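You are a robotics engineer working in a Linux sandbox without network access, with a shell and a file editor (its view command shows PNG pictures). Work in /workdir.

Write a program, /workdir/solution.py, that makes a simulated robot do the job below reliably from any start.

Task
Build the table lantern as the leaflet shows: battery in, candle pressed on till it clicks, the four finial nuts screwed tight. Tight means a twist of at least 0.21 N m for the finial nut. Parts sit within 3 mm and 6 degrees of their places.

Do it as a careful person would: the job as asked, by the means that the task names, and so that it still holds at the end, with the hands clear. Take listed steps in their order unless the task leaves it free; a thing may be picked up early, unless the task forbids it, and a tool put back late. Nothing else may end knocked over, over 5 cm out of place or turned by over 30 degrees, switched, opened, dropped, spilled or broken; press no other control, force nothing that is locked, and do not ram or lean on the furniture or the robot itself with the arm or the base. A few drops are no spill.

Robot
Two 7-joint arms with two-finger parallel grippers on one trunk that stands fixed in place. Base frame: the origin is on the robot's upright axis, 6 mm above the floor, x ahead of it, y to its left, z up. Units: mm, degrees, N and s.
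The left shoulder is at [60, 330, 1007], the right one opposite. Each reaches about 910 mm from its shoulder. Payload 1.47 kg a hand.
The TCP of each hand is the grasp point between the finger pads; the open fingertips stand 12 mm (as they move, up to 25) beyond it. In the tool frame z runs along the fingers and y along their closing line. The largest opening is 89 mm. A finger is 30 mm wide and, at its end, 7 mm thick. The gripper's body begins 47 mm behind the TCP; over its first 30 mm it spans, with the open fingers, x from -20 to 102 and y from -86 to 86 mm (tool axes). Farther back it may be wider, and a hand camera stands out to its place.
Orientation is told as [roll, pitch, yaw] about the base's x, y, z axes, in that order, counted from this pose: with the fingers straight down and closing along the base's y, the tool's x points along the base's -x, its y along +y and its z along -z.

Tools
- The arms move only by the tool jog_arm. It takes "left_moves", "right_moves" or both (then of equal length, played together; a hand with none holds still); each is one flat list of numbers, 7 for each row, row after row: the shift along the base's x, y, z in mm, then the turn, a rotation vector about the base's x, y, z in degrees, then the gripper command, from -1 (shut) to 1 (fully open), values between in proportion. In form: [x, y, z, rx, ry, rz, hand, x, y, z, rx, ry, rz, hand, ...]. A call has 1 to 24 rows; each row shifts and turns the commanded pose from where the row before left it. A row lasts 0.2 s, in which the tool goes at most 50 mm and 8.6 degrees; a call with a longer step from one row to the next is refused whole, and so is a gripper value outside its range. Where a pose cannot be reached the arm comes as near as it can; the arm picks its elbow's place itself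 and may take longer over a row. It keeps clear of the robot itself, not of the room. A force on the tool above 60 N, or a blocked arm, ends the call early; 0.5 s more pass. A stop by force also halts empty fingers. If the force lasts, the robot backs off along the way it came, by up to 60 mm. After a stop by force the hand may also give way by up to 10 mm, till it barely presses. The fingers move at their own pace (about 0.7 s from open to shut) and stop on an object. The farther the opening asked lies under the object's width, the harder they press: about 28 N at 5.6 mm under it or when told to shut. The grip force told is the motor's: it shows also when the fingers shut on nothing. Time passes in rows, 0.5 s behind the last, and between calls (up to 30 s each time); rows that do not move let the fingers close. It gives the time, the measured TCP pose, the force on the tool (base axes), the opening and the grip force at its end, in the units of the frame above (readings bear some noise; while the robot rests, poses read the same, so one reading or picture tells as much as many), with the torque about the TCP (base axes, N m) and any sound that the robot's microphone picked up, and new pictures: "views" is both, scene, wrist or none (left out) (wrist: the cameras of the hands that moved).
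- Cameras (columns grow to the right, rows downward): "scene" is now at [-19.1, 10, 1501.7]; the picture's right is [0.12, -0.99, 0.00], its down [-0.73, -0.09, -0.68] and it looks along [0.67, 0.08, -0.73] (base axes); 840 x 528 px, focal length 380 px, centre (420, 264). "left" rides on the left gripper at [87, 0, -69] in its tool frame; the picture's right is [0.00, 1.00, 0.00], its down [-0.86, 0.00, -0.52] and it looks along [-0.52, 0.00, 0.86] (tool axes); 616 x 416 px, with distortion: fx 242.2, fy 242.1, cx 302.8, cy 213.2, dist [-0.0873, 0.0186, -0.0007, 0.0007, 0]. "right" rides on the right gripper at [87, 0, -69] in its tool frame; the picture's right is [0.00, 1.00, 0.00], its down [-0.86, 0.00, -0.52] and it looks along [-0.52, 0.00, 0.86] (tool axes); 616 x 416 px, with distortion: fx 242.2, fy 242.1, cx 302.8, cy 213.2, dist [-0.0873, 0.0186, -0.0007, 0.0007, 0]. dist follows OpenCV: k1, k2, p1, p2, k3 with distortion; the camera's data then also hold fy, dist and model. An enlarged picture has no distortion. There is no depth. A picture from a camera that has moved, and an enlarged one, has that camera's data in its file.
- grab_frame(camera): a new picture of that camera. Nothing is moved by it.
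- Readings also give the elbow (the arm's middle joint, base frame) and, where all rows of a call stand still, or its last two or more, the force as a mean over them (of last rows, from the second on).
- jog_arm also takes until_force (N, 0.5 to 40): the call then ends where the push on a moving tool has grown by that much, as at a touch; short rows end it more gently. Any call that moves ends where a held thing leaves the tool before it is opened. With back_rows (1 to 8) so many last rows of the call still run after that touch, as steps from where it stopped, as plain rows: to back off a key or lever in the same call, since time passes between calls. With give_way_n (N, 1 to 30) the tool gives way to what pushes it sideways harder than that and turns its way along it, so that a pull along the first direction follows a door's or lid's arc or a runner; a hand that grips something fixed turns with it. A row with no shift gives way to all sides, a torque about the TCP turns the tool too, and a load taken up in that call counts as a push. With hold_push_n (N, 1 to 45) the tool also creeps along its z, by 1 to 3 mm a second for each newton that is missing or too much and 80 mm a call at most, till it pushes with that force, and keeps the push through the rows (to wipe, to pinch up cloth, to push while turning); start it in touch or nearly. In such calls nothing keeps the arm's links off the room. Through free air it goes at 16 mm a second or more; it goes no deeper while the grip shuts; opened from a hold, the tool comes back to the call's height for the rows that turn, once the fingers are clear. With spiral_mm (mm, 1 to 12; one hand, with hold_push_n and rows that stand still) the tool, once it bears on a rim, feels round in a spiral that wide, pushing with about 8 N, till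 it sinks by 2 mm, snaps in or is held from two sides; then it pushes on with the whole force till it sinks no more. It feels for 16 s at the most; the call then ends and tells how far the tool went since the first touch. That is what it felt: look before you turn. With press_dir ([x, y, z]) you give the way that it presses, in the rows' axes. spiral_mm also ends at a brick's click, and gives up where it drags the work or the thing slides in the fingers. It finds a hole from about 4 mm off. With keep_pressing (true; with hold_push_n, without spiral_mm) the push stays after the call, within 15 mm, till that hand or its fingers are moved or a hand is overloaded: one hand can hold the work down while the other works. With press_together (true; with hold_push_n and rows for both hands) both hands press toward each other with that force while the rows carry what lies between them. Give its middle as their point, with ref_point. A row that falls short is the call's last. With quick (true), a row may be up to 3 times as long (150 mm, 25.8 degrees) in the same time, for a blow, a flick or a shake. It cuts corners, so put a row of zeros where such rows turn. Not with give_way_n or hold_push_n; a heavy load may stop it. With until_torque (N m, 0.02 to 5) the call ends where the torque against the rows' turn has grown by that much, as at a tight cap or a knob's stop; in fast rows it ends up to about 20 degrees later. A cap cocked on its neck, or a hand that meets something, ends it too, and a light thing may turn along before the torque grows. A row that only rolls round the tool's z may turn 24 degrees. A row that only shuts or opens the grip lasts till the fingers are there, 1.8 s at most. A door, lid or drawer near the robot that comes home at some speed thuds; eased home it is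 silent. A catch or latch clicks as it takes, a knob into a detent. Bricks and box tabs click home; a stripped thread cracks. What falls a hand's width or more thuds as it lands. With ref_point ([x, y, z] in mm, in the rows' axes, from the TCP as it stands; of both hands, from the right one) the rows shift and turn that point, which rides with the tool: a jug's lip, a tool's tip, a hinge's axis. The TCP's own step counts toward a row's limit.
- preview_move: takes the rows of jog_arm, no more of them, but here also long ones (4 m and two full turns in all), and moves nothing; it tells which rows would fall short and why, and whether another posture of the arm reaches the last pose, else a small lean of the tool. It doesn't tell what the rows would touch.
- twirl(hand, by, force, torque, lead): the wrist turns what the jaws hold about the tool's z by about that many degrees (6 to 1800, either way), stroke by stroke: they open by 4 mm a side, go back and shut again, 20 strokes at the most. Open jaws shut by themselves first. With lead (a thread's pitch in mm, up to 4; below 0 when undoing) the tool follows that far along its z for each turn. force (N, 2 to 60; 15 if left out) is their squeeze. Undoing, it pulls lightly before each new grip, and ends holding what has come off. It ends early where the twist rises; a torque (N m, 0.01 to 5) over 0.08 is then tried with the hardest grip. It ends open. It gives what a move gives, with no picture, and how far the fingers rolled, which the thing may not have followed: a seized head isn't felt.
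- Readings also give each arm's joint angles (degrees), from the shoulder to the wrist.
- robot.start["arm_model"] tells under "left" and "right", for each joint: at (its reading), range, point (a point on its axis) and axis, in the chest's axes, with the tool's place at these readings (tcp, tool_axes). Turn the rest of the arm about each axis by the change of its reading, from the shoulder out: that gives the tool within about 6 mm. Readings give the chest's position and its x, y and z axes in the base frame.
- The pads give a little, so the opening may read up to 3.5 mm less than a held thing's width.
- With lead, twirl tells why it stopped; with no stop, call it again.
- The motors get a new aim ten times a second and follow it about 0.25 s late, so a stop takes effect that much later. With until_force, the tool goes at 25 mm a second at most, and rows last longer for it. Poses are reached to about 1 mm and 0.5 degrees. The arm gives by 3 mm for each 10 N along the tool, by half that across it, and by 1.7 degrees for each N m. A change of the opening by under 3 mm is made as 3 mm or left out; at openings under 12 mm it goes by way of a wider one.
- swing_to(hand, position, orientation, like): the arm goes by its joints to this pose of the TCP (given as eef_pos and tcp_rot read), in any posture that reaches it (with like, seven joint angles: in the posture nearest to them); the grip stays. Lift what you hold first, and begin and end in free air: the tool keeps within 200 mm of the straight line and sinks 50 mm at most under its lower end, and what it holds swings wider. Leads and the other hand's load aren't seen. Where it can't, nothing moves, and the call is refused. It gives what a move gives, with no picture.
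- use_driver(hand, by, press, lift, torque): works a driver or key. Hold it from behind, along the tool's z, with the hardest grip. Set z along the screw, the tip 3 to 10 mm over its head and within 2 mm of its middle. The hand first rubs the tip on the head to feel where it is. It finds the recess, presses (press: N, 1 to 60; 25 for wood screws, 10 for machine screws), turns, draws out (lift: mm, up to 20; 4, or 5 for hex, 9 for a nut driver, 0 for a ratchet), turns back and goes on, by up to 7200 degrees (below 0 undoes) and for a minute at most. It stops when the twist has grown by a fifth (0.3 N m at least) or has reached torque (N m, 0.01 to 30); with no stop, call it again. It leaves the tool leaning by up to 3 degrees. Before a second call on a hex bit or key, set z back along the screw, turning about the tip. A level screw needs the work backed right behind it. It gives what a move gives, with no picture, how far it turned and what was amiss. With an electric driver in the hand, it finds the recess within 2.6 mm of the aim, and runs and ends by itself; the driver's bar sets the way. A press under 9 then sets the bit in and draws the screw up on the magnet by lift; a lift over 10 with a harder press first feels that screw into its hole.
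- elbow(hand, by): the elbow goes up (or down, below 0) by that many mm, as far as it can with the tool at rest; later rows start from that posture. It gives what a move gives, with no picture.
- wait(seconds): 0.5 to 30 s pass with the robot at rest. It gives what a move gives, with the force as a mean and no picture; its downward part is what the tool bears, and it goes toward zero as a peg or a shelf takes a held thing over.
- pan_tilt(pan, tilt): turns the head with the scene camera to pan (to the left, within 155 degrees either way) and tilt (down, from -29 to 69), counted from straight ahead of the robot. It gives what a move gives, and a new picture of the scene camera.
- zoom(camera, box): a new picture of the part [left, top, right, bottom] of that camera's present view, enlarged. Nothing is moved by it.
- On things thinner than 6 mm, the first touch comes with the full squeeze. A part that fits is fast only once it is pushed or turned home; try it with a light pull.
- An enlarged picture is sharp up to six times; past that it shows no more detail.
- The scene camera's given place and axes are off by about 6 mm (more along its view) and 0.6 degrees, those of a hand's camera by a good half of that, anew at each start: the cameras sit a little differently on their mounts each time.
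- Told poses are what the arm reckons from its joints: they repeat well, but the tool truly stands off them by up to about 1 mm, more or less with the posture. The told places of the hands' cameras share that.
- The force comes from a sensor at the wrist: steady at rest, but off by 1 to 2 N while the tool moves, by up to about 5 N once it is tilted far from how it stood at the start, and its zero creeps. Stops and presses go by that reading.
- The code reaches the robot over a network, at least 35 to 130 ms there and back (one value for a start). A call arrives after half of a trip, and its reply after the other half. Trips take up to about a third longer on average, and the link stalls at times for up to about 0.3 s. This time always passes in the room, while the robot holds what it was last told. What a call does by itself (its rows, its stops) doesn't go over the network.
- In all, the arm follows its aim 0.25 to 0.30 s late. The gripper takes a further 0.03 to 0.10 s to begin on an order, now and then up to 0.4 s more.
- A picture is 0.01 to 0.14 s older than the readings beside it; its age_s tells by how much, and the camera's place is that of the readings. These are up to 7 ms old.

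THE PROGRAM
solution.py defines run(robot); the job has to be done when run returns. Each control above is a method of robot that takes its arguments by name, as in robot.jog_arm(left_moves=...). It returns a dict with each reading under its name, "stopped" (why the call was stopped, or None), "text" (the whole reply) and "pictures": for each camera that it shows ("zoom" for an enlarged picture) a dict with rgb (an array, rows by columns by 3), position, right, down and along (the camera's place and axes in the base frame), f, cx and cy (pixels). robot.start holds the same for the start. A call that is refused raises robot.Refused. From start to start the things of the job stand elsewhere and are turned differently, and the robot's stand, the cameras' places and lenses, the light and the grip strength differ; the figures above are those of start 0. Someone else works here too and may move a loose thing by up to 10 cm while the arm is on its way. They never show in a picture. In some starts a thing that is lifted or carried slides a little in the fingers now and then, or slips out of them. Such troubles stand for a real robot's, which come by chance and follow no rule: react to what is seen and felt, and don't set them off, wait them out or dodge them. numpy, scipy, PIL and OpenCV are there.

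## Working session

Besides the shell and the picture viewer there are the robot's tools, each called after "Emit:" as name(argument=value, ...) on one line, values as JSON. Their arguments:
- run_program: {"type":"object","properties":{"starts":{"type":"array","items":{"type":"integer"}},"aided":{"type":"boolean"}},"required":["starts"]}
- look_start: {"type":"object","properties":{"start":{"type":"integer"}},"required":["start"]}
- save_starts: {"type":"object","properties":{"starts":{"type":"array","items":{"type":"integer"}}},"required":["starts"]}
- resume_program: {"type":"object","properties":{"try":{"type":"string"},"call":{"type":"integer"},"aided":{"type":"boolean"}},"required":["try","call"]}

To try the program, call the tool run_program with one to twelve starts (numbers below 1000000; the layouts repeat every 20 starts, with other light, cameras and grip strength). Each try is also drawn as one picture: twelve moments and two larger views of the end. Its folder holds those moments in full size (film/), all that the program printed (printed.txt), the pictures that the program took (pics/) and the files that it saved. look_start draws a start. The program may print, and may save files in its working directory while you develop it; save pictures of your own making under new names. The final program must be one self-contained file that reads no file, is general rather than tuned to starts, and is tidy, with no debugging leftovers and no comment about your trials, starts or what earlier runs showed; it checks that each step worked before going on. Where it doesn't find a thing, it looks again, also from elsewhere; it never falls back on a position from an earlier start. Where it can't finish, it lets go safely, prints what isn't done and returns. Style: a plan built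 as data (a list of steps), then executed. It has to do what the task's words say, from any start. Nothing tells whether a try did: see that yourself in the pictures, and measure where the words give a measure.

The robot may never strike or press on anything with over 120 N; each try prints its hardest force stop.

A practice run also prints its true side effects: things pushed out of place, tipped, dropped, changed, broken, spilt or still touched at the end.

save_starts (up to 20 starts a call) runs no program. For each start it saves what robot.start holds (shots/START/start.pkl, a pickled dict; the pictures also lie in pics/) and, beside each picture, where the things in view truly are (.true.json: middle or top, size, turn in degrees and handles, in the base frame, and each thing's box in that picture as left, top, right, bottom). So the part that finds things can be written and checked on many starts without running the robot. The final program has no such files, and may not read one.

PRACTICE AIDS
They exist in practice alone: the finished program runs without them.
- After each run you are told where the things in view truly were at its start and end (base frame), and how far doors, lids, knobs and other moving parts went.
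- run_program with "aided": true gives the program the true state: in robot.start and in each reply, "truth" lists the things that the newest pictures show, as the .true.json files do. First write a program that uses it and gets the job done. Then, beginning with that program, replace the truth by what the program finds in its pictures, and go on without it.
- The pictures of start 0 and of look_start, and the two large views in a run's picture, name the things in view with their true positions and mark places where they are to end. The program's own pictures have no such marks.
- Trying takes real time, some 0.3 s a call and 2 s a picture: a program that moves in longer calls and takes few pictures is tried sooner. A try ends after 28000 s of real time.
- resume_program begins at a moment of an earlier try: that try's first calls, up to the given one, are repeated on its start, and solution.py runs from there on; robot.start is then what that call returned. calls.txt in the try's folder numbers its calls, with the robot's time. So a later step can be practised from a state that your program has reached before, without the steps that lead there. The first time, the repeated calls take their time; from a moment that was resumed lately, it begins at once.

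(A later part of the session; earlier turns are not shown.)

```bash
cd /workdir/dev; cat src/50_job.py src/90_plan.py
```

```text
# ---------------------------------------------------------------- what is known about the table

SEEN, CLEARLY_SEEN = 0.45, 0.6              # least support for a thing to count as seen
STANDING = (5, 5, 0.5, 0, 0, 5)             # spread of a thing that stands at a known height
SAG = (0.4, 0.4, 0.4, 0.05, 0.05, 0.05)     # spread of a hand's camera about its told pose
FAR_SAG = (0.8, 0.8, 0.8, 0, 0, 0)          # and of a camera that watches from afar
TABLE_SEARCH = upright(700, 0, 740)         # middle of the room in which the kit is first looked for
EDGE, WHOLE_EDGE = (Shape(4).line((0, -half, 0), (0, half, 0)) for half in (110, 400))


class Job:
    def __init__(self, robot):
        self.link = Link(robot)
        self.hands = [Hand(self.link, side) for side in ("left", "right")]
        self.head = Camera(self.link, "scene")
        self.watchers = [self.head]
        self.table, self.lantern, self.stores, self.origins = None, None, {}, {}
        self.loose, self.lost, self.missing, self.seated = [], [], [], []
        self.busy, self.way = None, None
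        self.blocked = []       # spots at which a part could not be put down

    @property
    def holding(self):
        return self.busy is not None and self.busy.load is not None

    def things(self, but=None):
        return [thing for thing in (self.table, self.lantern, *self.stores.values(), *self.loose) if thing not in (None, but)]

    def pieces(self):
        """The things with the lantern taken apart, so that each is of one colour."""
        seated = [Body(kind.shape, self.lantern.pose @ seat) for kind, seat in self.seated]
        return [*self.things(self.lantern), Body(BASE, self.lantern.pose), *seated]

    def vacant(self, places):
        return np.min([thing.gaps(np.add(places, 3 * UP)) for thing in self.things()], axis=0) > 1

    def waiting(self, kind):
        return [part for part in self.loose if part.kind is kind]

    def lose(self, part):
        self.loose.remove(part)
        self.lost.append(part)

    def forgive(self):
        """Gives the grips, pushes and spots that have failed another chance."""
        self.blocked = []
        for hand in self.hands:
            hand.failures = []
        for part in self.loose + self.lost:
            part.balked = ()

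    def hands_for(self, place):
        return sorted(self.hands, key=lambda hand: norm(place - hand.shoulder))

    def use(self, hand):
        """Makes this the working hand, with the other one out of its way."""
        if self.busy is not hand:
            self.rest()
        self.busy = hand
        return hand

    def rest(self):
        if self.busy:
            self.busy.cross(self.busy.parking, self.things())
            self.busy.park()
            if self.busy.load is None:
                self.busy.grip(OPEN)
            self.busy = None

    def turn_head(self, pan):
        self.head.note(self.link("pan_tilt", pan=pan, tilt=48)["pictures"]["scene"])

    def look(self, camera, points, margin=8.0):
        screens = [hand.body(with_camera=hand is not camera.hand) for hand in self.hands if hand in (camera.hand, self.busy)]
        return camera.view(points, screens, margin)

    def views(self, points, margin=12.0):
        """Pictures of the points from the working hand, the head and the parked hands."""
        self.link("wait", seconds=0.5)
        near = [self.look(self.busy.camera, points, margin)] if self.busy else []
        far = [self.look(camera, points, margin + 15) for camera in self.watchers if camera is self.head or camera.hand is not self.busy]
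        for view in far:
            view.sag.expect(FAR_SAG)
        return near + far

    def look_from(self, hand, target, distance, yaw, lean):
        """Brings the hand's camera to look at the target from this distance."""
        focus = carry(hand.camera.seat, (0, 0, distance))
        self.use(hand).travel(hand.eased(shift(*target) @ pointing(yaw, lean) @ shift(*-focus), focus), self.things())
        self.link("wait", seconds=0.5)


def patch(middle, depth, width):
    """The corners of a level rectangle about this pose."""
    return carry(middle, [(depth / 2 * i, width / 2 * j, 0) for i, j in CORNERS])


def discover(job, shape, name):
    """Finds a large thing anywhere on the table with the head camera."""
    for pan, swing in ((0, 30), (15, 90), (-15, 180)):
        if pan:
            job.turn_head(pan)
        middle = TABLE_SEARCH if job.table is None else upright(*TABLE_SEARCH[:2, 3], job.table.place[2])
        view = job.look(job.head, patch(middle, 500, 1160))
        poses = [middle @ turn(z=yaw) for yaw in range(-swing, swing + 1, 6)]
        for _, pose in search([view], shape, poses, (240, 540), 6, keep=3):
            body = Body(shape, pose)
            if track([job.look(job.head, body.corners, 20)], body, [], 12, 6, (5, 5, 2, 0, 0, 5)) > SEEN:
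                return body
    raise Setback(f"the {name} was not found")


def survey(job):
    """Finds the base, the tray, the rack and the table's near edge."""
    for hand in job.hands:
        hand.park()
    job.turn_head(0)
    job.lantern = base = discover(job, BASE, "base")
    hand = job.use(job.hands[0])
    from_head = job.look(job.head, base.corners, 20)
    hand.travel(shift(*(base.place + (-200, 60, 330))) @ pointing(-20, 45), [])
    job.look_from(hand, base.place + 60 * UP, 400, hand.outward(base.place), 50)
    from_hand = job.look(hand.camera, base.corners, 40)
    before = base.pose
    if track([from_hand], base, [], 45, 4, (9, 9, 15, 0, 0, 5), rises=(-20, -10, 0, 10, 20)) < SEEN:
        raise Setback("the hand's camera does not see the base")
    job.head.mount.pose = inv(from_head.told) @ shift(*base.place - before[:3, 3]) @ from_head.pose
    fit([from_hand, from_head], [base.expect((3, 3, 3, 0, 0, 2))], cameras=[job.head])
    job.table = Body(TABLE, find_edge(job, hand))
    job.rest()
    for store, shape in (("tray", TRAY), ("rack", RACK)):
        job.stores[store] = discover(job, stocked(store, shape), store)


def find_edge(job, hand):
    """The table's near edge: the first long line on the way from the base to the robot."""
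    for back in (270, 340):
        edge = shift(*job.lantern.place * (1, 0.5, 1) - (back, 0, 0))
        job.look_from(hand, edge[:3, 3], 400, 0, 10)
        view = job.look(hand.camera, patch(edge, 220, 240))
        lines = search([view], EDGE, [edge @ turn(z=yaw) for yaw in range(-12, 13)], (100, 0.5), 2, keep=8)
        lines = [pose for score, pose in lines if score > 0.6]
        if lines:
            return max(lines, key=lambda pose: pose[0, 3])
    raise Setback("the table's edge was not found")


def relocate(job, body, name):
    """Brings the pose of the lantern, the tray or the rack up to date, wherever it has gone."""
    before, trials = upright(*body.place[:2], job.table.place[2], yaw_of(body.pose)), []
    for reach, swing in ((12, 6), (36, 18), (130, 45)):
        body.pose = before
        trials.append((track(job.views(body.corners, reach), body, job.things(), reach, swing, STANDING), body.pose))
        agreed = len(trials) > 1 and norm(step_between(trials[-2][1], body.pose)) < 3
        if trials[-1][0] > (SEEN if agreed else CLEARLY_SEEN):
            break
    share, body.pose = max(trials, key=lambda trial: trial[0])
    if share < SEEN:
        body.pose = before
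        raise Setback(f"the {name} was not found")


# ---------------------------------------------------------------- drawing the base within reach

TRAIL = 0.0042      # degrees by which the base swings round for each mm of pull and mm of lever


def choose_workplace(job):
    """Near the table's edge, between the arms, clear of the tray and with room for a hand beside the rack."""
    places = []
    for y in range(-60, 101, 5):
        x = max(carry(job.table.pose, (0, y + side - job.table.place[1], 0))[0] for side in (-75, 75)) + 80
        pose = upright(max(x, 560), y, job.table.place[2])
        room = Body(BASE, pose).gap(job.stores.values(), 30) + Body(BASE, pose).gap([job.stores["rack"]], 75) / 3
        stretch = 1 + max(x - 575, 0) / 4
        places.append((room - stretch * (y - 10) ** 2 / 180, pose))
    return max(places, key=lambda place: place[0])[1]


def rod_grasp(job, rod, pull):
    """A hand and a pose from which to pinch this rod and pull it, so low down that the base does not tip."""
    options = []
    for hand, yaw, lean in itertools.product(job.hands, range(-45, 46, 15), (62, 68)):
        pose = shift(*rod) @ pointing(yaw, lean) @ shift(z=-10)
        back = carry(turn(z=yaw), (-55, 0, 15))
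        stations = [shift(*offset) @ pose for offset in (0 * back, back, pull, pull + back)]
        if all(hand.reaches(station) for station in stations):
            room = min(hand.body(station, 35).gap(job.things(job.lantern), 25) for station in stations)
            room = min(room, hand.body(pose, 35).gap([job.lantern], 25) + 15)
            options.append((room + 6 * (hand is job.busy) - abs(yaw) / 15 - lean / 6, room, hand, pose, back))
    _, room, hand, pose, back = max(options, key=lambda option: option[0], default=(0, 0, None, None, None))
    if room < 5:
        raise Setback("no hand can get at the base")
    return job.use(hand), pose, back


def draw_base(job):
    """Walks the base to the workplace, pulling its two near rods in turn."""
    lantern, workplace, height = job.lantern, choose_workplace(job), 70
    for _ in range(24):
        relocate(job, lantern, "base")
        square = upright(*lantern.place, wrap(yaw_of(lantern.pose), 90))
        near = [(-ROD, ROD, height), (-ROD, -ROD, height)]
        rods = carry(square, near)
        lags = (carry(workplace, near) - rods) * (1, 1, 0)
        first, second = np.argsort(-norm(lags, axis=1))
        if norm(lags[first]) < 9:
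            lantern.pose = square
            job.rest()
            return
        pull = lags[first] * min(1, 1 - (norm(lags[second]) - 36) / norm(lags[first]))
        hand, pose, back = rod_grasp(job, rods[first], pull)
        hand.grip(35)
        if norm(hand.pose[:3, 3] - pose[:3, 3]) < 160 and hand.pose[0, 3] < pose[0, 3] - 20:
            hand.follow([shift(*back) @ pose], 25)
        else:
            hand.travel(shift(*back) @ pose, job.things())
        if hand.follow([pose], 12, until_force=5):
            height = min(height + 4, 82)
        else:
            hand.grip(0)
            if 3 < hand.opening < 9:
                hand.move(pull, 10)
                swing = TRAIL * np.cross(rods[first] - lantern.place, pull)[2]
                lantern.pose = shift(*rods[first] + pull) @ turn(z=swing) @ shift(*-rods[first]) @ lantern.pose
            hand.grip(35)
        hand.move(back, 20)
    raise Setback("the base does not come to the workplace")


def calibrate(job):
    """Learns how the three cameras sit on their mounts from several views of the base, the tray and the rack."""
    lantern, views = job.lantern, []
    for hand, (store, whole) in zip(job.hands, job.stores.items()):
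        job.look_from(hand, whole.place + 30 * UP, 380, hand.outward(whole.place), 25)
        of_store, of_base = job.look(hand.camera, whole.corners, 20), []
        for roll, lean, distance in ((-100, 8, 290), (100, 8, 290), (0, 8, 290), (0, 60, 330)):
            job.look_from(hand, lantern.place + 70 * UP, distance, hand.outward(lantern.place) + roll, lean)
            of_base += [job.look(hand.camera, points) for points in (lantern.corners, lantern.corners[::2])]
            of_base[-1].sag = of_base[-2].sag.expect(SAG)
        fit(of_base, [lantern.expect((4, 4, 4, 0, 0, 2))], job.things(), slack=6, cameras=[hand.camera])
        if support(of_base, lantern) < SEEN:
            hand.camera.mount.pose = np.eye(4)
            raise Setback("the base is not where it was")
        whole.pose = upright(*whole.place[:2], lantern.place[2], yaw_of(whole.pose))
        if track([of_store], whole, [lantern], 16, 2, STANDING) < SEEN:
            raise Setback(f"the {store} is not where it was")
        of_store.sag.expect(SAG)
        views += [*of_base, of_store]
    job.rest()
    bodies = [lantern, *job.stores.values()]
    job.watchers = [job.head] + [hand.camera.parked() for hand in job.hands]
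    for camera in job.watchers:
        from_afar = [job.look(camera, body.corners, 15) for body in bodies]
        fit(from_afar, [body.hold_fixed() for body in bodies], slack=8 if camera is job.head else 4, cameras=[camera])
        views += from_afar
    cameras = job.watchers + [hand.camera for hand in job.hands]
    fit(views, [body.expect((2, 2, 1, 0, 0, 1)) for body in bodies], slack=2, cameras=cameras)
    edge = Body(WHOLE_EDGE, shift(z=lantern.place[2] - job.table.place[2]) @ job.table.pose, (4, 0, 0, 0, 0, 0.7))
    fit([job.look(camera, edge.corners, 15) for camera in job.watchers], [edge], slack=6)
    job.table.pose = edge.pose
    job.stores["tray"].shape, job.stores["rack"].shape = TRAY, RACK
    job.origins = {name: store.place for name, store in job.stores.items()}
    job.loose = [Part(kind, job.stores[kind.store].pose @ home) for kind in KINDS for home in kind.homes]
# ---------------------------------------------------------------- the plan

@dataclass
class Step:
    name: str
    action: callable
    arguments: tuple = ()


PLAN = [
    Step("find the kit", survey),
    Step("draw the base within reach", draw_base),
    Step("calibrate the cameras", calibrate),
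    Step("battery in", mount, (BATTERY, 0, start_in, press_in)),
    Step("candle pressed on", mount, (CANDLE, 0, set_on, click_on)),
    *(Step(f"post {index + 1}", mount, (POST, index, set_home, nudge)) for index in range(4)),
    *(Step(f"skirt board {index + 1}", mount, (SKIRT, index, set_home, nudge)) for index in range(4)),
    *(Step(f"lattice panel {index + 1}", mount, (PANEL, index, set_home, nudge)) for index in range(4)),
    Step("top frame", mount, (FRAME, 0, set_home, nudge)),
    *(Step(f"finial nut {index + 1} tight", mount, (NUT, index, set_on, screw_tight)) for index in range(4)),
    Step("roof", mount, (ROOF, 0, set_home, nudge)),
    Step("hands clear", Job.rest),
]
ATTEMPTS = 12


def back_off(job):
    """Draws the working hand straight up; a held part that will not come along is left where it sticks."""
    hand = job.busy
    if hand is None or job.table is None:
        return
    top = job.lantern.corners[-1, 2] + 20
    if hand.load is not None and hand.load.place[2] < top - 5:
        if "force" in str(hand.rise(hand.pose[2, 3] + top - hand.load.place[2], until_force=12)) and hand.force[2] < -5:
            hand.let_go()
    if hand.load is None:
        hand.grip(max(hand.asked, min(hand.opening + 12, OPEN)))
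        hand.rise(top + 45)


def regroup(job, attempt):
    """Gets ready for another attempt; a part still in the hand is given a new grip at every second one."""
    back_off(job)
    if job.holding:
        relocate(job, job.lantern, "lantern")
        if attempt % 2 == 0:
            job.way.hold, job.way.put = job.busy.hold, None
    elif len(job.stores) == 2:
        if job.way and not job.way.placed:
            job.lost.append(job.way.part)
            job.way = None
        take_stock(job)


def perform(job, step):
    job.forgive()
    for attempt in range(ATTEMPTS):
        try:
            if attempt:
                regroup(job, attempt)
            step.action(job, *step.arguments)
            return True
        except Setback as setback:
            print(f"{step.name}: {setback}")
        except Impasse as impasse:
            print(f"{step.name}: {impasse}")
            break
    return False


def give_up(job):
    """Puts down what is held and takes the hands away."""
    for action in (back_off, put_down, back_off, lay_aside, back_off, Job.rest):
        try:
            if job.holding or action not in (put_down, lay_aside):
                action(job)
        except Setback as setback:
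            print(f"giving up: {setback}")


def execute(job, plan):
    for index, step in enumerate(plan):
        if not perform(job, step):
            give_up(job)
            print("Not done:", "; ".join(left.name for left in plan[index:]))
            return
    print("The lantern is built.")


def run(robot):
    execute(Job(robot), PLAN)
```

```bash
cd /workdir/dev; cat src/40_robot.py src/55_find.py
```

```text
# ---------------------------------------------------------------- the robot: hands and cameras

MARGIN = 8.0        # mm of stretch that an arm always keeps in hand
ROLL_LIMIT = 155.0
TILT_LIMIT = 100.0
TRUNK = 220.0       # the wrists stay at least this far ahead
OPEN = 89.0
POSTURE = np.array([-27.0, -15, 0, 110, 0, 85, 0])


class Setback(Exception):
    """Something did not work; the step may be tried again."""


class Impasse(Exception):
    """The job cannot go on."""


class Link:
    """The robot's controls, keeping the newest readings and what was heard."""

    def __init__(self, robot):
        self.robot, self.reading, self.sounds = robot, dict(robot.start), []

    def __call__(self, control, **arguments):
        try:
            reply = getattr(self.robot, control)(**arguments)
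        except self.robot.Refused as refusal:
            raise Setback(f"{control} was refused: {refusal}") from refusal
        self.reading.update(reply)
        self.sounds += [str(reply["heard"])] if reply.get("heard") else []
        return reply


def fingertips(opening):
    """How far the fingertips stand beyond the TCP."""
    return np.sqrt(55 ** 2 - (opening / 2 - 8.6) ** 2) - 30


@lru_cache
def hand_shape(opening, with_camera=True):
    shape, tip, half = Shape(5), fingertips(opening), opening / 2
    for side in (-1, 1):
        shape.block(32, 7, tip - 9, tip, 0, side * (half + 3.5)).block(32, 13.5, tip - 41, tip - 9, 0, side * (half + 6.75))
        shape.block(28, 24, -47, tip - 39, 0, side * (half + 14)).block(28, 30, -70, -35, 0, side * (40 + 0.36 * opening))
    shape.block(50, 104, -90, -47).block(63, 104, -125, -90).block(76, 104, -160, -125).block(26, 28, -122, -84, -43)
    shape.lathe([(50, -300, 1), (50, -160, 1)])
    if with_camera:
        shape.block(34, 28, -100, -67, 94).block(30, 16, -116, -90, 70).block(30, 16, -133, -107, 45)
    return shape


FOREARM = Shape(10).lathe([(55, -50, 1), (55, 300, 1)])


def pointing(yaw, lean=0.0):
    """The tool pointing down with its camera toward yaw, the fingers leaning that way by lean."""
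    return turn(z=yaw) @ turn(y=-lean) @ DOWN


def lean_of(pose):
    """The rotation vector that tips a tool from straight down to this pose's direction."""
    axis = np.cross(-UP, pose[:3, 2])
    return axis / max(norm(axis), 1e-9) * tilt_of(pose @ DOWN)


class Hand:
    def __init__(self, link, side):
        self.link, self.side = link, side
        self.model = model = link.reading["arm_model"][side]
        joints, axis = np.array(model["point"]), np.array(model["tool_axes"][2])
        self.shoulder = joints[0] + link.reading["chest position"]
        self.length = norm(joints[3] - joints[0]) + norm(joints[5] - joints[3])
        self.wrist_back = (model["tcp"] - joints[5]) @ axis
        self.wrist_aside = norm(np.cross(model["tcp"] - joints[5], axis))
        outside = np.sign(self.shoulder[1])
        self.parking = shift(*self.shoulder + (350, outside * 100, 90)) @ pointing(outside * 110, -33)
        self.camera = Camera(link, side, self)
        self.asked, self.tare = OPEN, np.zeros(3)
        self.load, self.hold = None, None
        self.failures = []      # poses at which this hand has had no luck

    @property
    def pose(self):
        pose = shift(*self.link.reading[self.side + "_eef_pos"])
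        pose[:3, :3] = Rotation.from_euler("xyz", self.link.reading[self.side + "_tcp_rot"], degrees=True).as_matrix()
        return pose @ turn(y=180)

    @property
    def joints(self):
        return np.array(self.link.reading[self.side + "_joint angles"])

    @property
    def opening(self):
        return self.link.reading[self.side + "_grip_width"]

    @property
    def force(self):
        return np.array(self.link.reading[self.side + "_contact_force"])

    @property
    def torque(self):
        return np.array(self.link.reading[self.side + "_wrist_torque"])

    def body(self, pose=None, opening=None, with_camera=True):
        shape = hand_shape(int(round(self.opening if opening is None else opening)), with_camera)
        return Body(shape, self.pose if pose is None else pose)

    def pose_at(self, joints):
        """The tool's pose at these joint angles."""
        pose, tool = shift(*self.link.reading["chest position"]), shift(*self.model["tcp"])
        tool[:3, :3] = np.transpose(self.model["tool_axes"])
        for point, axis, angle in zip(self.model["point"], self.model["axis"], joints - self.model["at"]):
            pose = pose @ shift(*point) @ turn(*np.multiply(axis, angle)) @ inv(shift(*point))
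        return pose @ tool

    def forearm(self, pose):
        """About where the wrist and the forearm are at this pose of the tool."""
        aside = np.cross(pose[:3, 2], carry(turn(z=self.outward(pose[:3, 3])), (0, 1, 0)))
        wrist = carry(pose, (0, 0, -self.wrist_back)) - self.wrist_aside * aside
        way = self.shoulder - wrist + np.sqrt(max(self.length ** 2 - norm(self.shoulder - wrist) ** 2, 0)) * UP
        return Body(FOREARM, upright(*wrist, heading(way)) @ turn(y=np.degrees(np.arccos(way[2] / norm(way)))))

    def outward(self, place):
        return heading(np.asarray(place)[:2] - self.shoulder[:2])

    def slack(self, pose):
        """How much farther the arm could stretch at this pose."""
        wrist = (pose[:3, 3] - self.shoulder) @ pose[:3, :3] - (0, 0, self.wrist_back)
        return self.length - np.hypot(wrist[2], norm(wrist[:2]) - self.wrist_aside)

    def roll(self, pose):
        """About the last joint's angle: 0 where the camera stands on the side away from the shoulder."""
        return wrap(yaw_of(turn(*-lean_of(pose)) @ pose) - self.outward(pose[:3, 3]))

    def reaches(self, pose):
        """Whether the arm can take this pose. The more the tool leans, the less it can roll."""
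        tilt = tilt_of(pose @ DOWN)
        if tilt > TILT_LIMIT or self.slack(pose) < MARGIN or carry(pose, (0, 0, -self.wrist_back))[0] < TRUNK:
            return False
        roll, sideways = self.roll(pose), carry(turn(z=-self.outward(pose[:3, 3])), lean_of(pose))[0]
        return (abs(roll) <= ROLL_LIMIT - 1.3 * max(tilt - 30, 0) and abs(roll + sideways) <= ROLL_LIMIT + 10
                and all(norm(step_between(pose, failure) * (1, 1, 0.2, 1, 1, 1)) > 8 for failure in self.failures))

    def eased(self, pose, pivot):
        """The pose, leaning outward about pivot (tool frame) as far as the arm needs to reach it."""
        point = carry(pose, pivot)
        axis = carry(turn(z=self.outward(point)), (0, -1, 0))
        for _ in range(60):
            if self.slack(pose) >= MARGIN - 1:
                break
            pose = shift(*point) @ turn(*axis) @ shift(*-point) @ pose
        return pose

    def jog(self, steps, **options):
        """Plays the steps as rows; returns why they were cut short, or None."""
        grip = 2 * self.asked / OPEN - 1
        for first in range(0, len(steps), 24):
            rows = [float(value) for step in steps[first:first + 24] for value in (*step, grip)]
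            reply = self.link("jog_arm", **{self.side + "_moves": rows}, **options)
            if self.load is not None:
                self.load.pose = self.pose @ self.hold
                if self.opening < 1.2 or "left the tool" in str(reply["stopped"]):
                    part, self.load = self.load, None
                    raise Setback(f"the {part.kind.name} has slipped out of the fingers")
            if reply["stopped"] or "out of reach" in reply["text"]:
                return reply["stopped"] or "out of reach"
        return None

    def follow(self, poses, pace=45.0, **options):
        """Goes through the poses, by at most pace mm a row."""
        steps = []
        for start, end in zip([self.pose, *poses], poses):
            step = step_between(start, end)
            count = max(1, int(np.ceil(max(norm(step[:3]) / pace, norm(step[3:]) / 8.4))))
            steps += [step / count] * count
        return self.jog(steps, **options)

    def move(self, offset, pace=45.0, **options):
        return self.follow([shift(*offset) @ self.pose], pace, **options)

    def settle(self, goal, point=(0, 0, 0), tolerance=0.3):
        """Nudges the tool till point (tool frame) stands where the goal puts it.

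        The joints move in steps of about a millimetre at the tool, so tiny tilts are tried to land between them."""
        self.jog([np.zeros(6)])
        for attempt in range(8):
            miss = carry(goal, point) - carry(self.pose, point)
            if norm(miss) > 8:
                raise Setback(f"the {self.side} hand does not get to its place")
            if norm(miss[:2]) < tolerance * (1 + attempt / 12) and abs(miss[2]) < 0.9:
                break
            tilt = carry(turn(z=137 * attempt), (0.12, 0, 0)) * (attempt > 1)
            self.jog([np.r_[0.6 * miss, tilt], np.zeros(6)])

    def relax(self):
        """Gives way to what pushes the tool sideways."""
        for _ in range(4):
            push = (self.force - self.tare) * (1, 1, 0)
            if norm(push) < 1.3:
                break
            self.jog([np.r_[0.25 * push * min(1, 5 / norm(push)), 0, 0, 0], np.zeros(6)])

    def press(self, force, done=lambda: False):
        """Presses straight down, a little harder each time, till it is done or has reached the force; then eases off."""
        for _ in range(30):
            push = self.force - self.tare
            if done() or push[2] > force or norm(self.force) > 54:
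                break
            self.jog([np.r_[0.25 * push[:2], -1.2 if push[2] > 40 else -2, 0, 0, 0], np.zeros(6)])
        log("pressed", self.force - self.tare, self.link.sounds)
        for _ in range(4):
            push = self.force - self.tare
            if push[2] > 3:
                self.jog([np.r_[push * (0.2, 0.2, 0.25), 0, 0, 0], np.zeros(6)])

    def grip(self, opening):
        if opening != self.asked:
            self.asked = opening
            self.jog([np.zeros(6)])

    def let_go(self):
        part, self.load = self.load, None
        self.grip(part.kind.width_along(self.hold[1, :3]) + part.kind.play)

    def rise(self, height, **options):
        """Goes straight up to this height, leaning outward where the arm is too short."""
        top = shift(z=max(height - self.pose[2, 3], 5)) @ self.pose
        pivot = np.zeros(3) if self.load is None else self.hold[:3, 3]
        return self.follow([self.eased(pose, pivot) for pose in stretch(self.pose, top, 20)], **options)

    def course(self, goal):
        """Poses on the straight way to the goal, rolling the way round that the wrist allows."""
        ends = [np.r_[pose[:3, 3], lean_of(pose), self.roll(pose)] for pose in (self.pose, goal)]
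        span = ends[1] - ends[0]
        count = int(np.ceil(max(norm(span[:3]) / 40, (norm(span[3:6]) + abs(span[6])) / 7.5, 1)))
        return [shift(*row[:3]) @ turn(*row[3:6]) @ pointing(row[6] + self.outward(row[:3]))
                for row in np.linspace(*ends, count + 1)]

    def cross(self, goal, things, headroom=18.0):
        """Goes up, across and down to the goal, clear of the things, with what it holds; tells whether it got there."""
        course = self.course(goal)
        tops = [carry(thing.pose, thing.shape.skin[::3]) for thing in things if thing is not self.load]
        tops = np.concatenate(tops + [np.zeros((1, 3))])
        moving = self.body().shape.skin[::4]
        pivot = np.zeros(3)
        if self.load is not None:
            moving, pivot = np.r_[moving, carry(self.hold, self.load.shape.skin[::3])], self.hold[:3, 3]
        floor = cKDTree(tops[:, :2])
        height = -np.inf
        for pose in course:
            points = carry(pose, moving)
            pairs = cKDTree(points[:, :2]).sparse_distance_matrix(floor, 30, output_type="ndarray")
            if len(pairs):
                height = max(height, pose[2, 3] + (tops[pairs["j"], 2] - points[pairs["i"], 2]).max() + headroom)
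        raised = [shift(z=max(0, height - pose[2, 3])) @ pose for pose in course]
        way = [*stretch(course[0], raised[0]), *raised[1:], *stretch(raised[-1], goal)]
        stopped = self.follow([self.eased(pose, pivot) for pose in way[:-1]] + [goal])
        if stopped not in (None, "out of reach"):
            raise Setback(f"the {self.side} hand was stopped on its way: {stopped}")
        return norm(step_between(self.pose, goal)) < 5

    def travel(self, goal, things, opening=None):
        """Goes to the goal; where a joint comes to its end, it unfolds the arm and tries anew."""
        if opening not in (None, self.asked):
            lifts = (lift for lift in range(0, 200, 20) if self.body(shift(z=lift) @ self.pose, opening).gap(things, 15) == 15)
            self.rise(self.pose[2, 3] + next(lifts, 200))
            self.grip(opening)
        if not self.cross(goal, things) or abs(self.joints[4]) > 172:
            self.unfold(cocked=carry(turn(z=-self.outward(goal[:3, 3])), goal[:3, 2])[0] > 0.85)
            if not self.cross(goal, things):
                self.failures.append(goal)
                raise Setback(f"the {self.side} hand does not get to its place")

    def swing(self, goal, like):
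        angles = Rotation.from_matrix((goal @ turn(y=180))[:3, :3]).as_euler("xyz", degrees=True)
        self.link("swing_to", hand=self.side, position=goal[:3, 3].tolist(), orientation=angles.tolist(), like=like.tolist())

    def unfold(self, cocked=False):
        """Raises the arm into its usual posture and then untwists the wrist; a cocked wrist is bent upward."""
        self.rise(self.parking[2, 3])
        for posture in (np.r_[POSTURE[:4], self.joints[4:]], np.r_[POSTURE[:5], -35 if cocked else POSTURE[5], 0]):
            count = int(np.abs(posture - self.joints).max() / 40) + 1
            for joints in np.linspace(self.joints, posture, count + 1)[1:]:
                with suppress(Setback):
                    self.swing(self.pose_at(joints), joints)

    def park(self):
        """Swings to the side, from where the hand's camera overlooks the table."""
        try:
            self.swing(self.parking, POSTURE)
        except Setback:
            self.unfold()
            self.swing(self.parking, POSTURE)


def stretch(start, end, pace=40.0):
    """Poses on the straight way after start, up to end; none where the two are the same."""
    step = step_between(start, end)
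    count = int(np.ceil(norm(step[:3]) / pace - 1e-6))
    return [stepped(start, step * (index + 1) / count) for index in range(count)]


class Camera:
    def __init__(self, link, name, hand=None):
        self.link, self.name, self.hand = link, name, hand
        self.mount = Unknown(spread=(3, 3, 3, 0.35, 0.35, 0.35) if hand else (5, 5, 8, 0.6, 0.6, 0.6))
        self.note(link.reading["pictures"][name])

    def note(self, picture):
        self.focal, self.centre = picture["f"], np.array([picture["cx"], picture["cy"]])
        self.size = np.array(np.shape(picture["rgb"])[1::-1])
        self.bend = picture.get("dist", (0, 0))[:2]
        self.seat = inv(self.hand.pose) @ camera_pose(picture) if self.hand else camera_pose(picture)

    def parked(self):
        """This camera with a mount error of its own, which takes up how the parked arm stands off its told pose."""
        camera = copy.copy(self)
        camera.mount = Unknown(self.mount.pose, (1, 1, 1, 0.2, 0.2, 0.2))
        return camera

    def view(self, points, screens, margin):
        """An enlarged picture of the points, with margin mm around them."""
        pose = (self.hand.pose @ self.seat if self.hand else self.seat) @ self.mount.pose
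        seen = carry(inv(pose), points)
        depth = np.maximum(seen[:, 2:], 30)
        flat = np.clip(np.r_[seen[:, :2] - margin, seen[:, :2] + margin] / np.r_[depth, depth], -1.3, 1.3)
        square = (flat ** 2).sum(1, keepdims=True)
        pixels = self.centre + self.focal * flat * (1 + self.bend[0] * square + self.bend[1] * square ** 2)
        pixels = np.clip(pixels, 0, self.size)
        half = self.size / 2 * np.clip((np.ptp(pixels, axis=0) / self.size).max(), 1 / 6, 0.9)
        middle = np.clip((pixels.min(0) + pixels.max(0)) / 2, half, self.size - half)
        reply = self.link("zoom", camera=self.name, box=np.r_[middle - half, middle + half].tolist())
        return View(reply["pictures"]["zoom"], self.mount, screens)
# ---------------------------------------------------------------- finding parts that have been moved or dropped

ROOM = np.array([400.0, 400.0, 260.0])      # the table is searched in rooms of this size
FARTHEST = 870.0                            # and no farther ahead than this
AREAS = [(x, y, 0) for x in (110, 310) for y in (500, 250, 0, -250, -500)]


def floor_under(things, places, inset=0):
    """The height of what a part at each of the places would rest on, leaving out rims of this width; 0 beside the table."""
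    floors = np.zeros(len(places))
    for thing in things:
        spots = carry(inv(thing.pose), places)[:, :2]
        for low, high in thing.shape.boxes:
            if (high - low)[:2].min() > 100:
                over = ((spots > low[:2] + inset) & (spots < high[:2] - inset)).all(1)
                floors[over] = np.maximum(floors[over], thing.place[2] + high[2])
    return floors


def bed_down(job, part):
    """Takes the errors of sight out of a fallen part's pose: what is nearly level is level, and it rests on its floor."""
    pose = max((part.pose @ spin for spin in part.kind.symmetries), key=lambda pose: round(pose[2, 2], 1))
    axis = max([*pose[:3, :3].T, *-pose[:3, :3].T], key=lambda axis: axis[2])
    if not part.kind.fold and abs(pose[2, 2]) < 0.997:
        pose = pose @ turn(z=heading(pose[2, :2]))
        axis = pose[:3, 0]
    if norm(axis[:2]) * norm(np.ptp(part.shape.corners, axis=0)) < 3.5:
        pose = shift(*part.middle) @ turn(*np.degrees(np.cross(axis, UP))) @ shift(*-part.middle) @ pose
    skin = carry(pose, part.shape.skin)
    lifts = floor_under(job.things(part), skin) - skin[:, 2]
    part.pose = shift(z=max(lifts[np.abs(lifts) < 3], default=0)) @ pose


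def leaning_places(job, part, views):
    """Bodies at which the views may show a board that has come to lean on another one of its kind."""
    poses = [other.straightened @ shift(y=side * foot) @ turn(x=side * np.degrees((foot - top) / part.kind.height))
             for other in job.loose if other.kind is part.kind and other.stands
             for side, foot, top in itertools.product((-1, 1), (12, 16, 20, 24, 28), (5, 0, -5))]
    matches = search(views, part.shape, poses, (4, 24), 2, job.things(), keep=3) if poses else []
    return [pose for _, pose in matches]


def suspects(job, part, views, area):
    """Lists of poses, one for each place at which the views may show the part."""
    kind, shape, reach = part.kind, part.shape, norm(np.ptp(part.shape.corners, axis=0)) / 2 + 20
    if kind.store == "rack":
        restings = [turn(z=yaw_of(job.stores["rack"].pose) + 90) @ turn(x=lean) for lean in (-7, 0, 7)]
    else:
        restings = [np.eye(4)] + [kind.lying(yaw) for yaw in range(0, 360, 20) if kind.topples and not kind.fold]
    poses = [shift(*area + floor * UP) @ pose for floor in (0, PLATE) for pose in restings]
    places = [Body(shape, pose) for _, pose in search(views[-2:], shape, poses, 144, 4, keep=2, admit=job.vacant)]
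    corner = np.minimum(area - ROOM * (0.5, 0.5, 0), (FARTHEST - ROOM[0], np.inf, np.inf))
    for place in distinct(shape, fill_room(views, shape, corner, ROOM, 4, breed=False), reach - 10, 6) + places + [part]:
        poses = fill_room(views, shape, place.middle - reach, np.full(3, 2 * reach), reach / 40, breed=True)
        poses = [place.pose] + [body.pose for body in distinct(shape, poses, 2.5, 6)]
        yield poses + [pose @ likeness for pose in poses[:3] for likeness in kind.likenesses]
    if kind.store == "rack":
        yield from ([pose] for pose in leaning_places(job, part, views))


def unexplained(job, views, body):
    """Whether the body rests on the known things, and is not sunk into one, in the place of one or a mere pattern on one."""
    skin = carry(body.pose, body.shape.skin)
    inside = 0.8 * skin + 0.2 * body.middle
    strangeness = np.array([view.strangeness(inside) for view in views])
    return (np.nansum(strangeness) > 0.22 * np.isfinite(strangeness).sum() and job.vacant(inside).mean() > 0.4
            and (floor_under(job.things(), skin, 4) - skin[:, 2]).max() < 7 and body.gap(job.things(), 8) < 8)


def search_area(job, part, area):
    """Looks for the part about this place, from afar and from above; tells whether it is there."""
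    points = np.r_[patch(shift(*area), 300, 300), patch(shift(*area + 60 * UP), 300, 300)]
    hand = job.hands_for(area)[0]
    job.rest()
    views = job.views(points, 0)
    for roll, lean in ((-70, 10), (0, 25)):
        job.look_from(hand, area + 20 * UP, 380, hand.outward(area) + roll * np.sign(hand.shoulder[1]), lean)
        views.append(job.look(hand.camera, points, 0))
    for view in views:
        view.compare(job.pieces())
    match = partial(fit_best, others=job.things(), spread=part.kind.tumbled, slack=3, admit=partial(unexplained, job, views))
    finds = []
    for poses in suspects(job, part, views, area):
        trial = Body(part.shape, poses[0])
        share = match(views, trial, poses)
        if share > SEEN + 0.03:
            finds.append((share, trial, poses))
    for _, trial, poses in sorted(finds, key=lambda find: -find[0]):
        poses += [trial.pose @ likeness for likeness in (np.eye(4), *part.kind.likenesses)]
        if match(job.views(trial.corners) + views[-2:-1], trial, poses) > CLEARLY_SEEN:
            part.pose = trial.pose
            return True
    return False


def hunt(job, part):
    """Searches the table for a lost part, beginning where it was last.

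    Others of its kind may hide it; it is then missing till they are gone."""
    last = np.r_[part.middle[:2], job.table.place[2]]
    areas = sorted(carry(job.table.pose, AREAS), key=lambda area: norm(area - last))
    if any(search_area(job, part, area) for area in [last, *areas, last]):
        bed_down(job, part)
        job.loose.append(part)
    elif job.waiting(part.kind):
        job.missing.append(part)
    else:
        raise Impasse(f"the {part.kind.name} is nowhere to be found")
    job.lost.remove(part)


def carry_along(job, store, before):
    """Moves the parts that the tray or the rack bore at its earlier pose along with it; returns that move."""
    slide = store.pose @ inv(before)
    for part in job.loose:
        if Body(store.shape, before).gaps([part.place])[0] < 9:
            part.pose = slide @ part.pose
    return slide


def take_stock(job):
    """Looks where the lantern, the tray and the rack now stand, and finds what is lost."""
    job.rest()
    relocate(job, job.lantern, "lantern")
    for name, store in job.stores.items():
        before = store.pose
        relocate(job, store, name)
        if store.shape.apart(before, store.pose) < 1.8:
            store.pose = before
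        carry_along(job, store, before)
    for part in list(job.lost):
        hunt(job, part)


def sight_loose(job, part):
    """Looks closely at a waiting part; it counts as lost if it is not about where it was."""
    before, views = part.pose, job.views(part.corners)
    leans = (-12, -8, -4, 0, 4, 8, 12) if part.stands and part.kind.store == "rack" else (0,)
    fit_best(views, part, [part.straightened @ turn(x=lean) for lean in leans], job.things(), part.freedom, 2)
    if track(views, part, job.things(), 8, part.swing, part.freedom) < SEEN + 0.05:
        part.pose = before
        job.lose(part)
        raise Setback(f"the {part.kind.name} is not where it was")
    if part.kind is BATTERY:
        nubs = [Body(NUB, pose) for pose in (part.pose, part.pose @ BATTERY.inverted)]
        right, wrong = (support(views[:1], nub) if len(views[0].visible(nub)) else 0.3 for nub in nubs)
        log("nub", right, wrong)
        if wrong > right:
            part.pose = nubs[1].pose
            raise Setback("the battery lies the other way round")
```

```bash
cd /workdir; for r in runs/067_start*; do echo $r; grep -E -A1 "^.{0,30}(twists|along|stroke)" $r/printed.txt | grep -E "twists|along|stroke|^ " | tr -s ' ' | tr '\n' ' ' | sed 's/twists/\n  T/g' | cut -c1-170; echo; done
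```

```text
runs/067_start10

runs/067_start23

runs/067_start25

runs/067_start33

runs/067_start34

runs/067_start35

runs/067_start36

runs/067_start37

runs/067_start48

runs/067_start49

runs/067_start50

runs/067_start54
```

```bash
cd /workdir; ls runs/067_start54 | head -40; cat dev/dl.sh; cat dev/t_dev.py
```

```text
calls.txt
cfg.pkl
dbg_0005_track.jpg
dbg_0011_fit.jpg
dbg_0011_track.jpg
dbg_0018_track.jpg
dbg_0020_track.jpg
dbg_0022_track.jpg
dbg_0033_track.jpg
dbg_0042_track.jpg
dbg_0051_track.jpg
dbg_0060_track.jpg
dbg_0069_track.jpg
dbg_0078_track.jpg
dbg_0101_fit.jpg
dbg_0101_track.jpg
dbg_0124_fit.jpg
dbg_0124_track.jpg
dbg_0130_fit.jpg
dbg_0133_fit.jpg
dbg_0136_fit.jpg
dbg_0146_best.jpg
dbg_0146_track.jpg
dbg_0157_best.jpg
dbg_0163_best.jpg
dbg_0163_fit.jpg
dbg_0180_best.jpg
dbg_0187_best.jpg
dbg_0225_best.jpg
dbg_0232_best.jpg
dbg_0232_track.jpg
dbg_0241_best.jpg
dbg_0247_best.jpg
dbg_0247_fit.jpg
dbg_0263_best.jpg
dbg_0270_best.jpg
dbg_0295_best.jpg
dbg_0302_best.jpg
dbg_0302_track.jpg
dbg_0316_best.jpg
#!/bin/bash
# dl.sh RUN FROMCALL : short story of a drop test
awk -v a=${2:-0} -F'[][]' '$2+0>=a' $(ls -d /workdir/runs/$1*)/log.txt | grep -h -E "INJECT|FOUND|RESULT|SAY|shove|\] way" | grep -v -E "direct|seated|slipped" | sed -E 's/([0-9]\.[0-9])[0-9]+/\1/g; s/\[ +/[/g; s/shove ([a-z])[a-z]+ ([0-9]+) \[[^]]*\]/shove \1\2/; s/(skirt|lattice) (board|panel)//g; s/  +/ /g' | cut -c1-90 | uniq -f1
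# ======== development wrapper (not part of the final program)
import builtins as _bi, pickle as _pk, time as _time, sys as _sys, os as _os, io as _io, traceback as _tb
np.set_printoptions(precision=2,suppress=True,linewidth=200)
_CFG={}
_N=[0]; _LOG=[None]; _JOB=[None]; _PICS=[True]
def log(*a):
    _bi.print("[%d]"%_N[0],*a,file=_LOG[0] or _sys.stdout,flush=True)
_DROP=[None]; _carrying=[False]; _cross=Hand.cross
def _cross2(s,*a,**k):
    _carrying[0]=True
    try: return _cross(s,*a,**k)
    finally: _carrying[0]=False
Hand.cross=_cross2
def _truth(job,part):
    key={'battery':'battery','candle':'candle','post':'post','skirt board':'skirt','lattice panel':'lattice','top frame':'frame','finial nut':'nut','roof':'roof'}[part.kind.name]
    T=[t for t in job.link.reading.get('truth') or [] if key in t['name']]
    if T: t=min(T,key=lambda t:norm(t['centre']-part.middle)); return 'TRUTH miss %s yaw %s tilt %s'%((part.middle-t['centre']).round(1),t.get('yaw'),t.get('tilt'))
    return ''
class _Rec:
    def __init__(s,robot):
        s.r=robot; s.start=robot.start; s.Refused=robot.Refused; s.f=open('rec.pkl','wb'); s.dump('start',{},robot.start)
    def dump(s,name,kw,r):
        r=dict(r)
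        if 'pictures' in r:
            r['pictures']={k:{**v,'rgb':cv2.imencode('.png',np.asarray(v['rgb']),[cv2.IMWRITE_PNG_COMPRESSION,1])[1]} for k,v in r['pictures'].items()}
        _pk.dump((name,kw,r),s.f); s.f.flush()
    def __getattr__(s,name):
        def call(**kw):
            if name=='jog_arm' and _DROP[0] is not None and _JOB[0].busy and _JOB[0].busy.load is not None and _carrying[0]:
                key=_JOB[0].busy.side+'_moves'; m=np.reshape(kw[key],(-1,7)).copy(); k=int(_DROP[0]*len(m)); _DROP[0]=None
                log('INJECT drop at row',k,'of',len(m)); m=m[:k+3]; m[k:,6]=2*(_JOB[0].busy.opening+8)/OPEN-1
                call(**{key:m.ravel().tolist()}); return call(**{key:[0,0,0,0,0,0,-1]})
            _N[0]+=1
            try: r=getattr(s.r,name)(**kw)
            except s.Refused as e:
                s.dump(name,kw,{'refused':str(e)}); log('REFUSED',name,e); raise
            s.dump(name,kw,r); _note(name,kw,r); return r
        return call
def _note(name,kw,r):
    if name in ('zoom','grab_frame','pan_tilt','wait','preview_move'): return
    side=kw.get('hand') or ('left' if 'left_moves' in kw else 'right' if 'right_moves' in kw else (_JOB[0].busy.side if _JOB[0] and _JOB[0].busy else 'left'))
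    extra=[l for l in r.get('text','').split('\n') if not l.startswith(('t:','left_','right_','chest','head','left joints','right joints'))and l.strip()]
    m=np.reshape(kw.get(side+'_moves',np.zeros(7)),(-1,7))
    log('  .',name[:5],side[0],len(m),m[:,:3].sum(0).round(1),{k:v for k,v in kw.items() if 'moves' not in k and k not in('hand','like','position','orientation')} or '','t',r['t'],r[side+'_eef_pos'],r[side+'_tcp_rot'],'F',r[side+'_contact_force'],'w',r[side+'_grip_width'],' | '.join(extra).replace("stopped in row","STOP").replace("the force on the tool changed by as much as was asked; the commanded pose now lies","")[:600])
def _overlay(view,bodies,others):
    im=cv2.resize((255*(view.rgb/255.)**0.7).astype(np.uint8),None,fx=1.5,fy=1.5,interpolation=cv2.INTER_CUBIC)
    for b,c in zip(bodies,itertools.cycle([(0,255,0),(0,200,255),(255,0,255)])):
        for u,v in view.pixels(carry(b.pose,view.visible(b,[*bodies,*others])[:,:3])):
            cv2.circle(im,(int(round(((u+.5)*1.5-.5)*16)),int(round(((v+.5)*1.5-.5)*16))),14,c,-1,cv2.LINE_AA,4)
    return im
def _dump(tag,views,bodies,others):
    if not _PICS[0]: return
    ims=[_overlay(v,bodies,others) for v in views[:3]]; h=max(i.shape[0] for i in ims)
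    cv2.imwrite('dbg_%04d_%s.jpg'%(_N[0],tag),np.concatenate([np.pad(i,((0,h-len(i)),(0,0),(0,0))) for i in ims],1)[...,::-1],[cv2.IMWRITE_JPEG_QUALITY,88])
def _name(b): return b.kind.name.split()[-1] if hasattr(b,'kind') else 'lantern' if _JOB[0] and b is _JOB[0].lantern else 'body'
_depth=[0]; _track=track; _fit=fit; _perform=perform
def track(views,body,others,*a,**k):
    _depth[0]+=1; before=body.pose
    try: s=_track(views,body,others,*a,**k)
    finally: _depth[0]-=1
    log('track',_name(body),a[:2],'sup %.2f'%s,np.array([support([v],body,others,0) for v in views[:4]]),to_vector(body.pose),'moved',to_vector(inv(before)@body.pose)); _dump('track',views,[body],others); return s
_fit_best=fit_best
def fit_best(views,body,starts,others,*a,**k):
    _depth[0]+=1; before=body.pose
    try: s=_fit_best(views,body,starts,others,*a,**k)
    finally: _depth[0]-=1
    if _depth[0]==0:
        log('best',_name(body),len(starts),'sup %.2f'%s,np.array([support([v],body,others,0) for v in views[:4]]),'moved',to_vector(inv(before)@body.pose)); _dump('best',views,[body,_JOB[0].lantern],others)
    return s
def fit(views,bodies,others=(),**k):
    before=[b.pose for b in bodies]; _fit(views,bodies,others,**k)
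    if _depth[0]==0:
        for b,p in zip(bodies,before): log('fit',_name(b),'sup',np.array([support([v],b,[*bodies,*others],0) for v in views[:4]]),to_vector(b.pose),'moved',to_vector(inv(p)@b.pose))
        for c in k.get('cameras',()): log('   mount',c.name,to_vector(c.mount.pose))
        if len(bodies)>1 or k.get('cameras'): _dump('fit',views,bodies,others)
class _P(_pk.Pickler):
    def persistent_id(s,o):
        if isinstance(o,Link): return 'link'
        if isinstance(o,Kind): return 'kind:'+o.name
        if isinstance(o,type) and globals().get(o.__name__) is o and o.__module__==Job.__module__: return 'class:'+o.__name__
class _U(_pk.Unpickler):
    def persistent_load(s,i):
        return s.link if i=='link' else [k for k in KINDS if k.name==i[5:]][0] if i.startswith('kind:') else globals()[i[6:]]
def perform(job,step):
    i=PLAN.index(step) if step in PLAN else -1
    with open('state_%02d.pkl'%i,'wb') as f: _P(f).dump((_N[0],job))
    log('STEP',i,step.name,'t',job.link.reading['t'],'cpu %.0f'%_time.process_time(),'real %.0f'%(_time.time()-_T0),'MB',__import__('resource').getrusage(0).ru_maxrss//1024)
    return _perform(job,step)
def print(*a):
    log("SAY",*a)
    if not _CFG.get("drops"): _sys.stdout.write(" ".join(map(str,a))[:150]+"\n")
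def _mend(job):
    if not hasattr(job,'seated'):
        job.stores['tray'].shape=TRAY; job.seated=[(k,seat) for k in KINDS for seat in k.seats[:len(k.seats)-sum(p.kind is k for p in job.loose)]]
    for p in job.loose+job.lost: p.shape=p.kind.shape
    if not hasattr(job,'blocked'):
        job.blocked=[]
        for h in job.hands: h.model=_pk.load(open('/workdir/dev/arm_model.pkl','rb'))[h.side]
    if not hasattr(job,'missing'): job.missing=[]
    if not hasattr(job,'origins'): job.origins={n:s.place for n,s in job.stores.items()}
def _restore(robot,path):
    u=_U(open(path,'rb')); u.link=Link(robot); _N[0],job=u.load(); _mend(job); return job
def _main(robot,cfg):
    global _T0
    _T0=_time.time(); first=0
    if cfg.get('state'): job=_restore(robot,cfg['state']); first=cfg.get('first') or int(cfg['state'][-6:-4])
    else: job=Job(robot)
    _JOB[0]=job
    if cfg.get('pre'): cfg['pre'](job)
    execute(job,[s for i,s in enumerate(PLAN) if first<=i<cfg.get('until',99) and i not in cfg.get('skip',())])
    if cfg.get('post'): cfg['post'](job)
    log('END t',job.link.reading['t'],'cpu %.0f'%_time.process_time(),'real %.0f'%(_time.time()-_T0))
def run(robot):
    cv2.setNumThreads(1); _LOG[0]=open('log.txt','w'); _pk.dump({k:v for k,v in _CFG.items() if not callable(v)},open('cfg.pkl','wb'))
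    try: _main(_Rec(robot),_CFG)
    except Exception: log(_tb.format_exc()); _sys.stdout.write(_tb.format_exc()[-200:])
```

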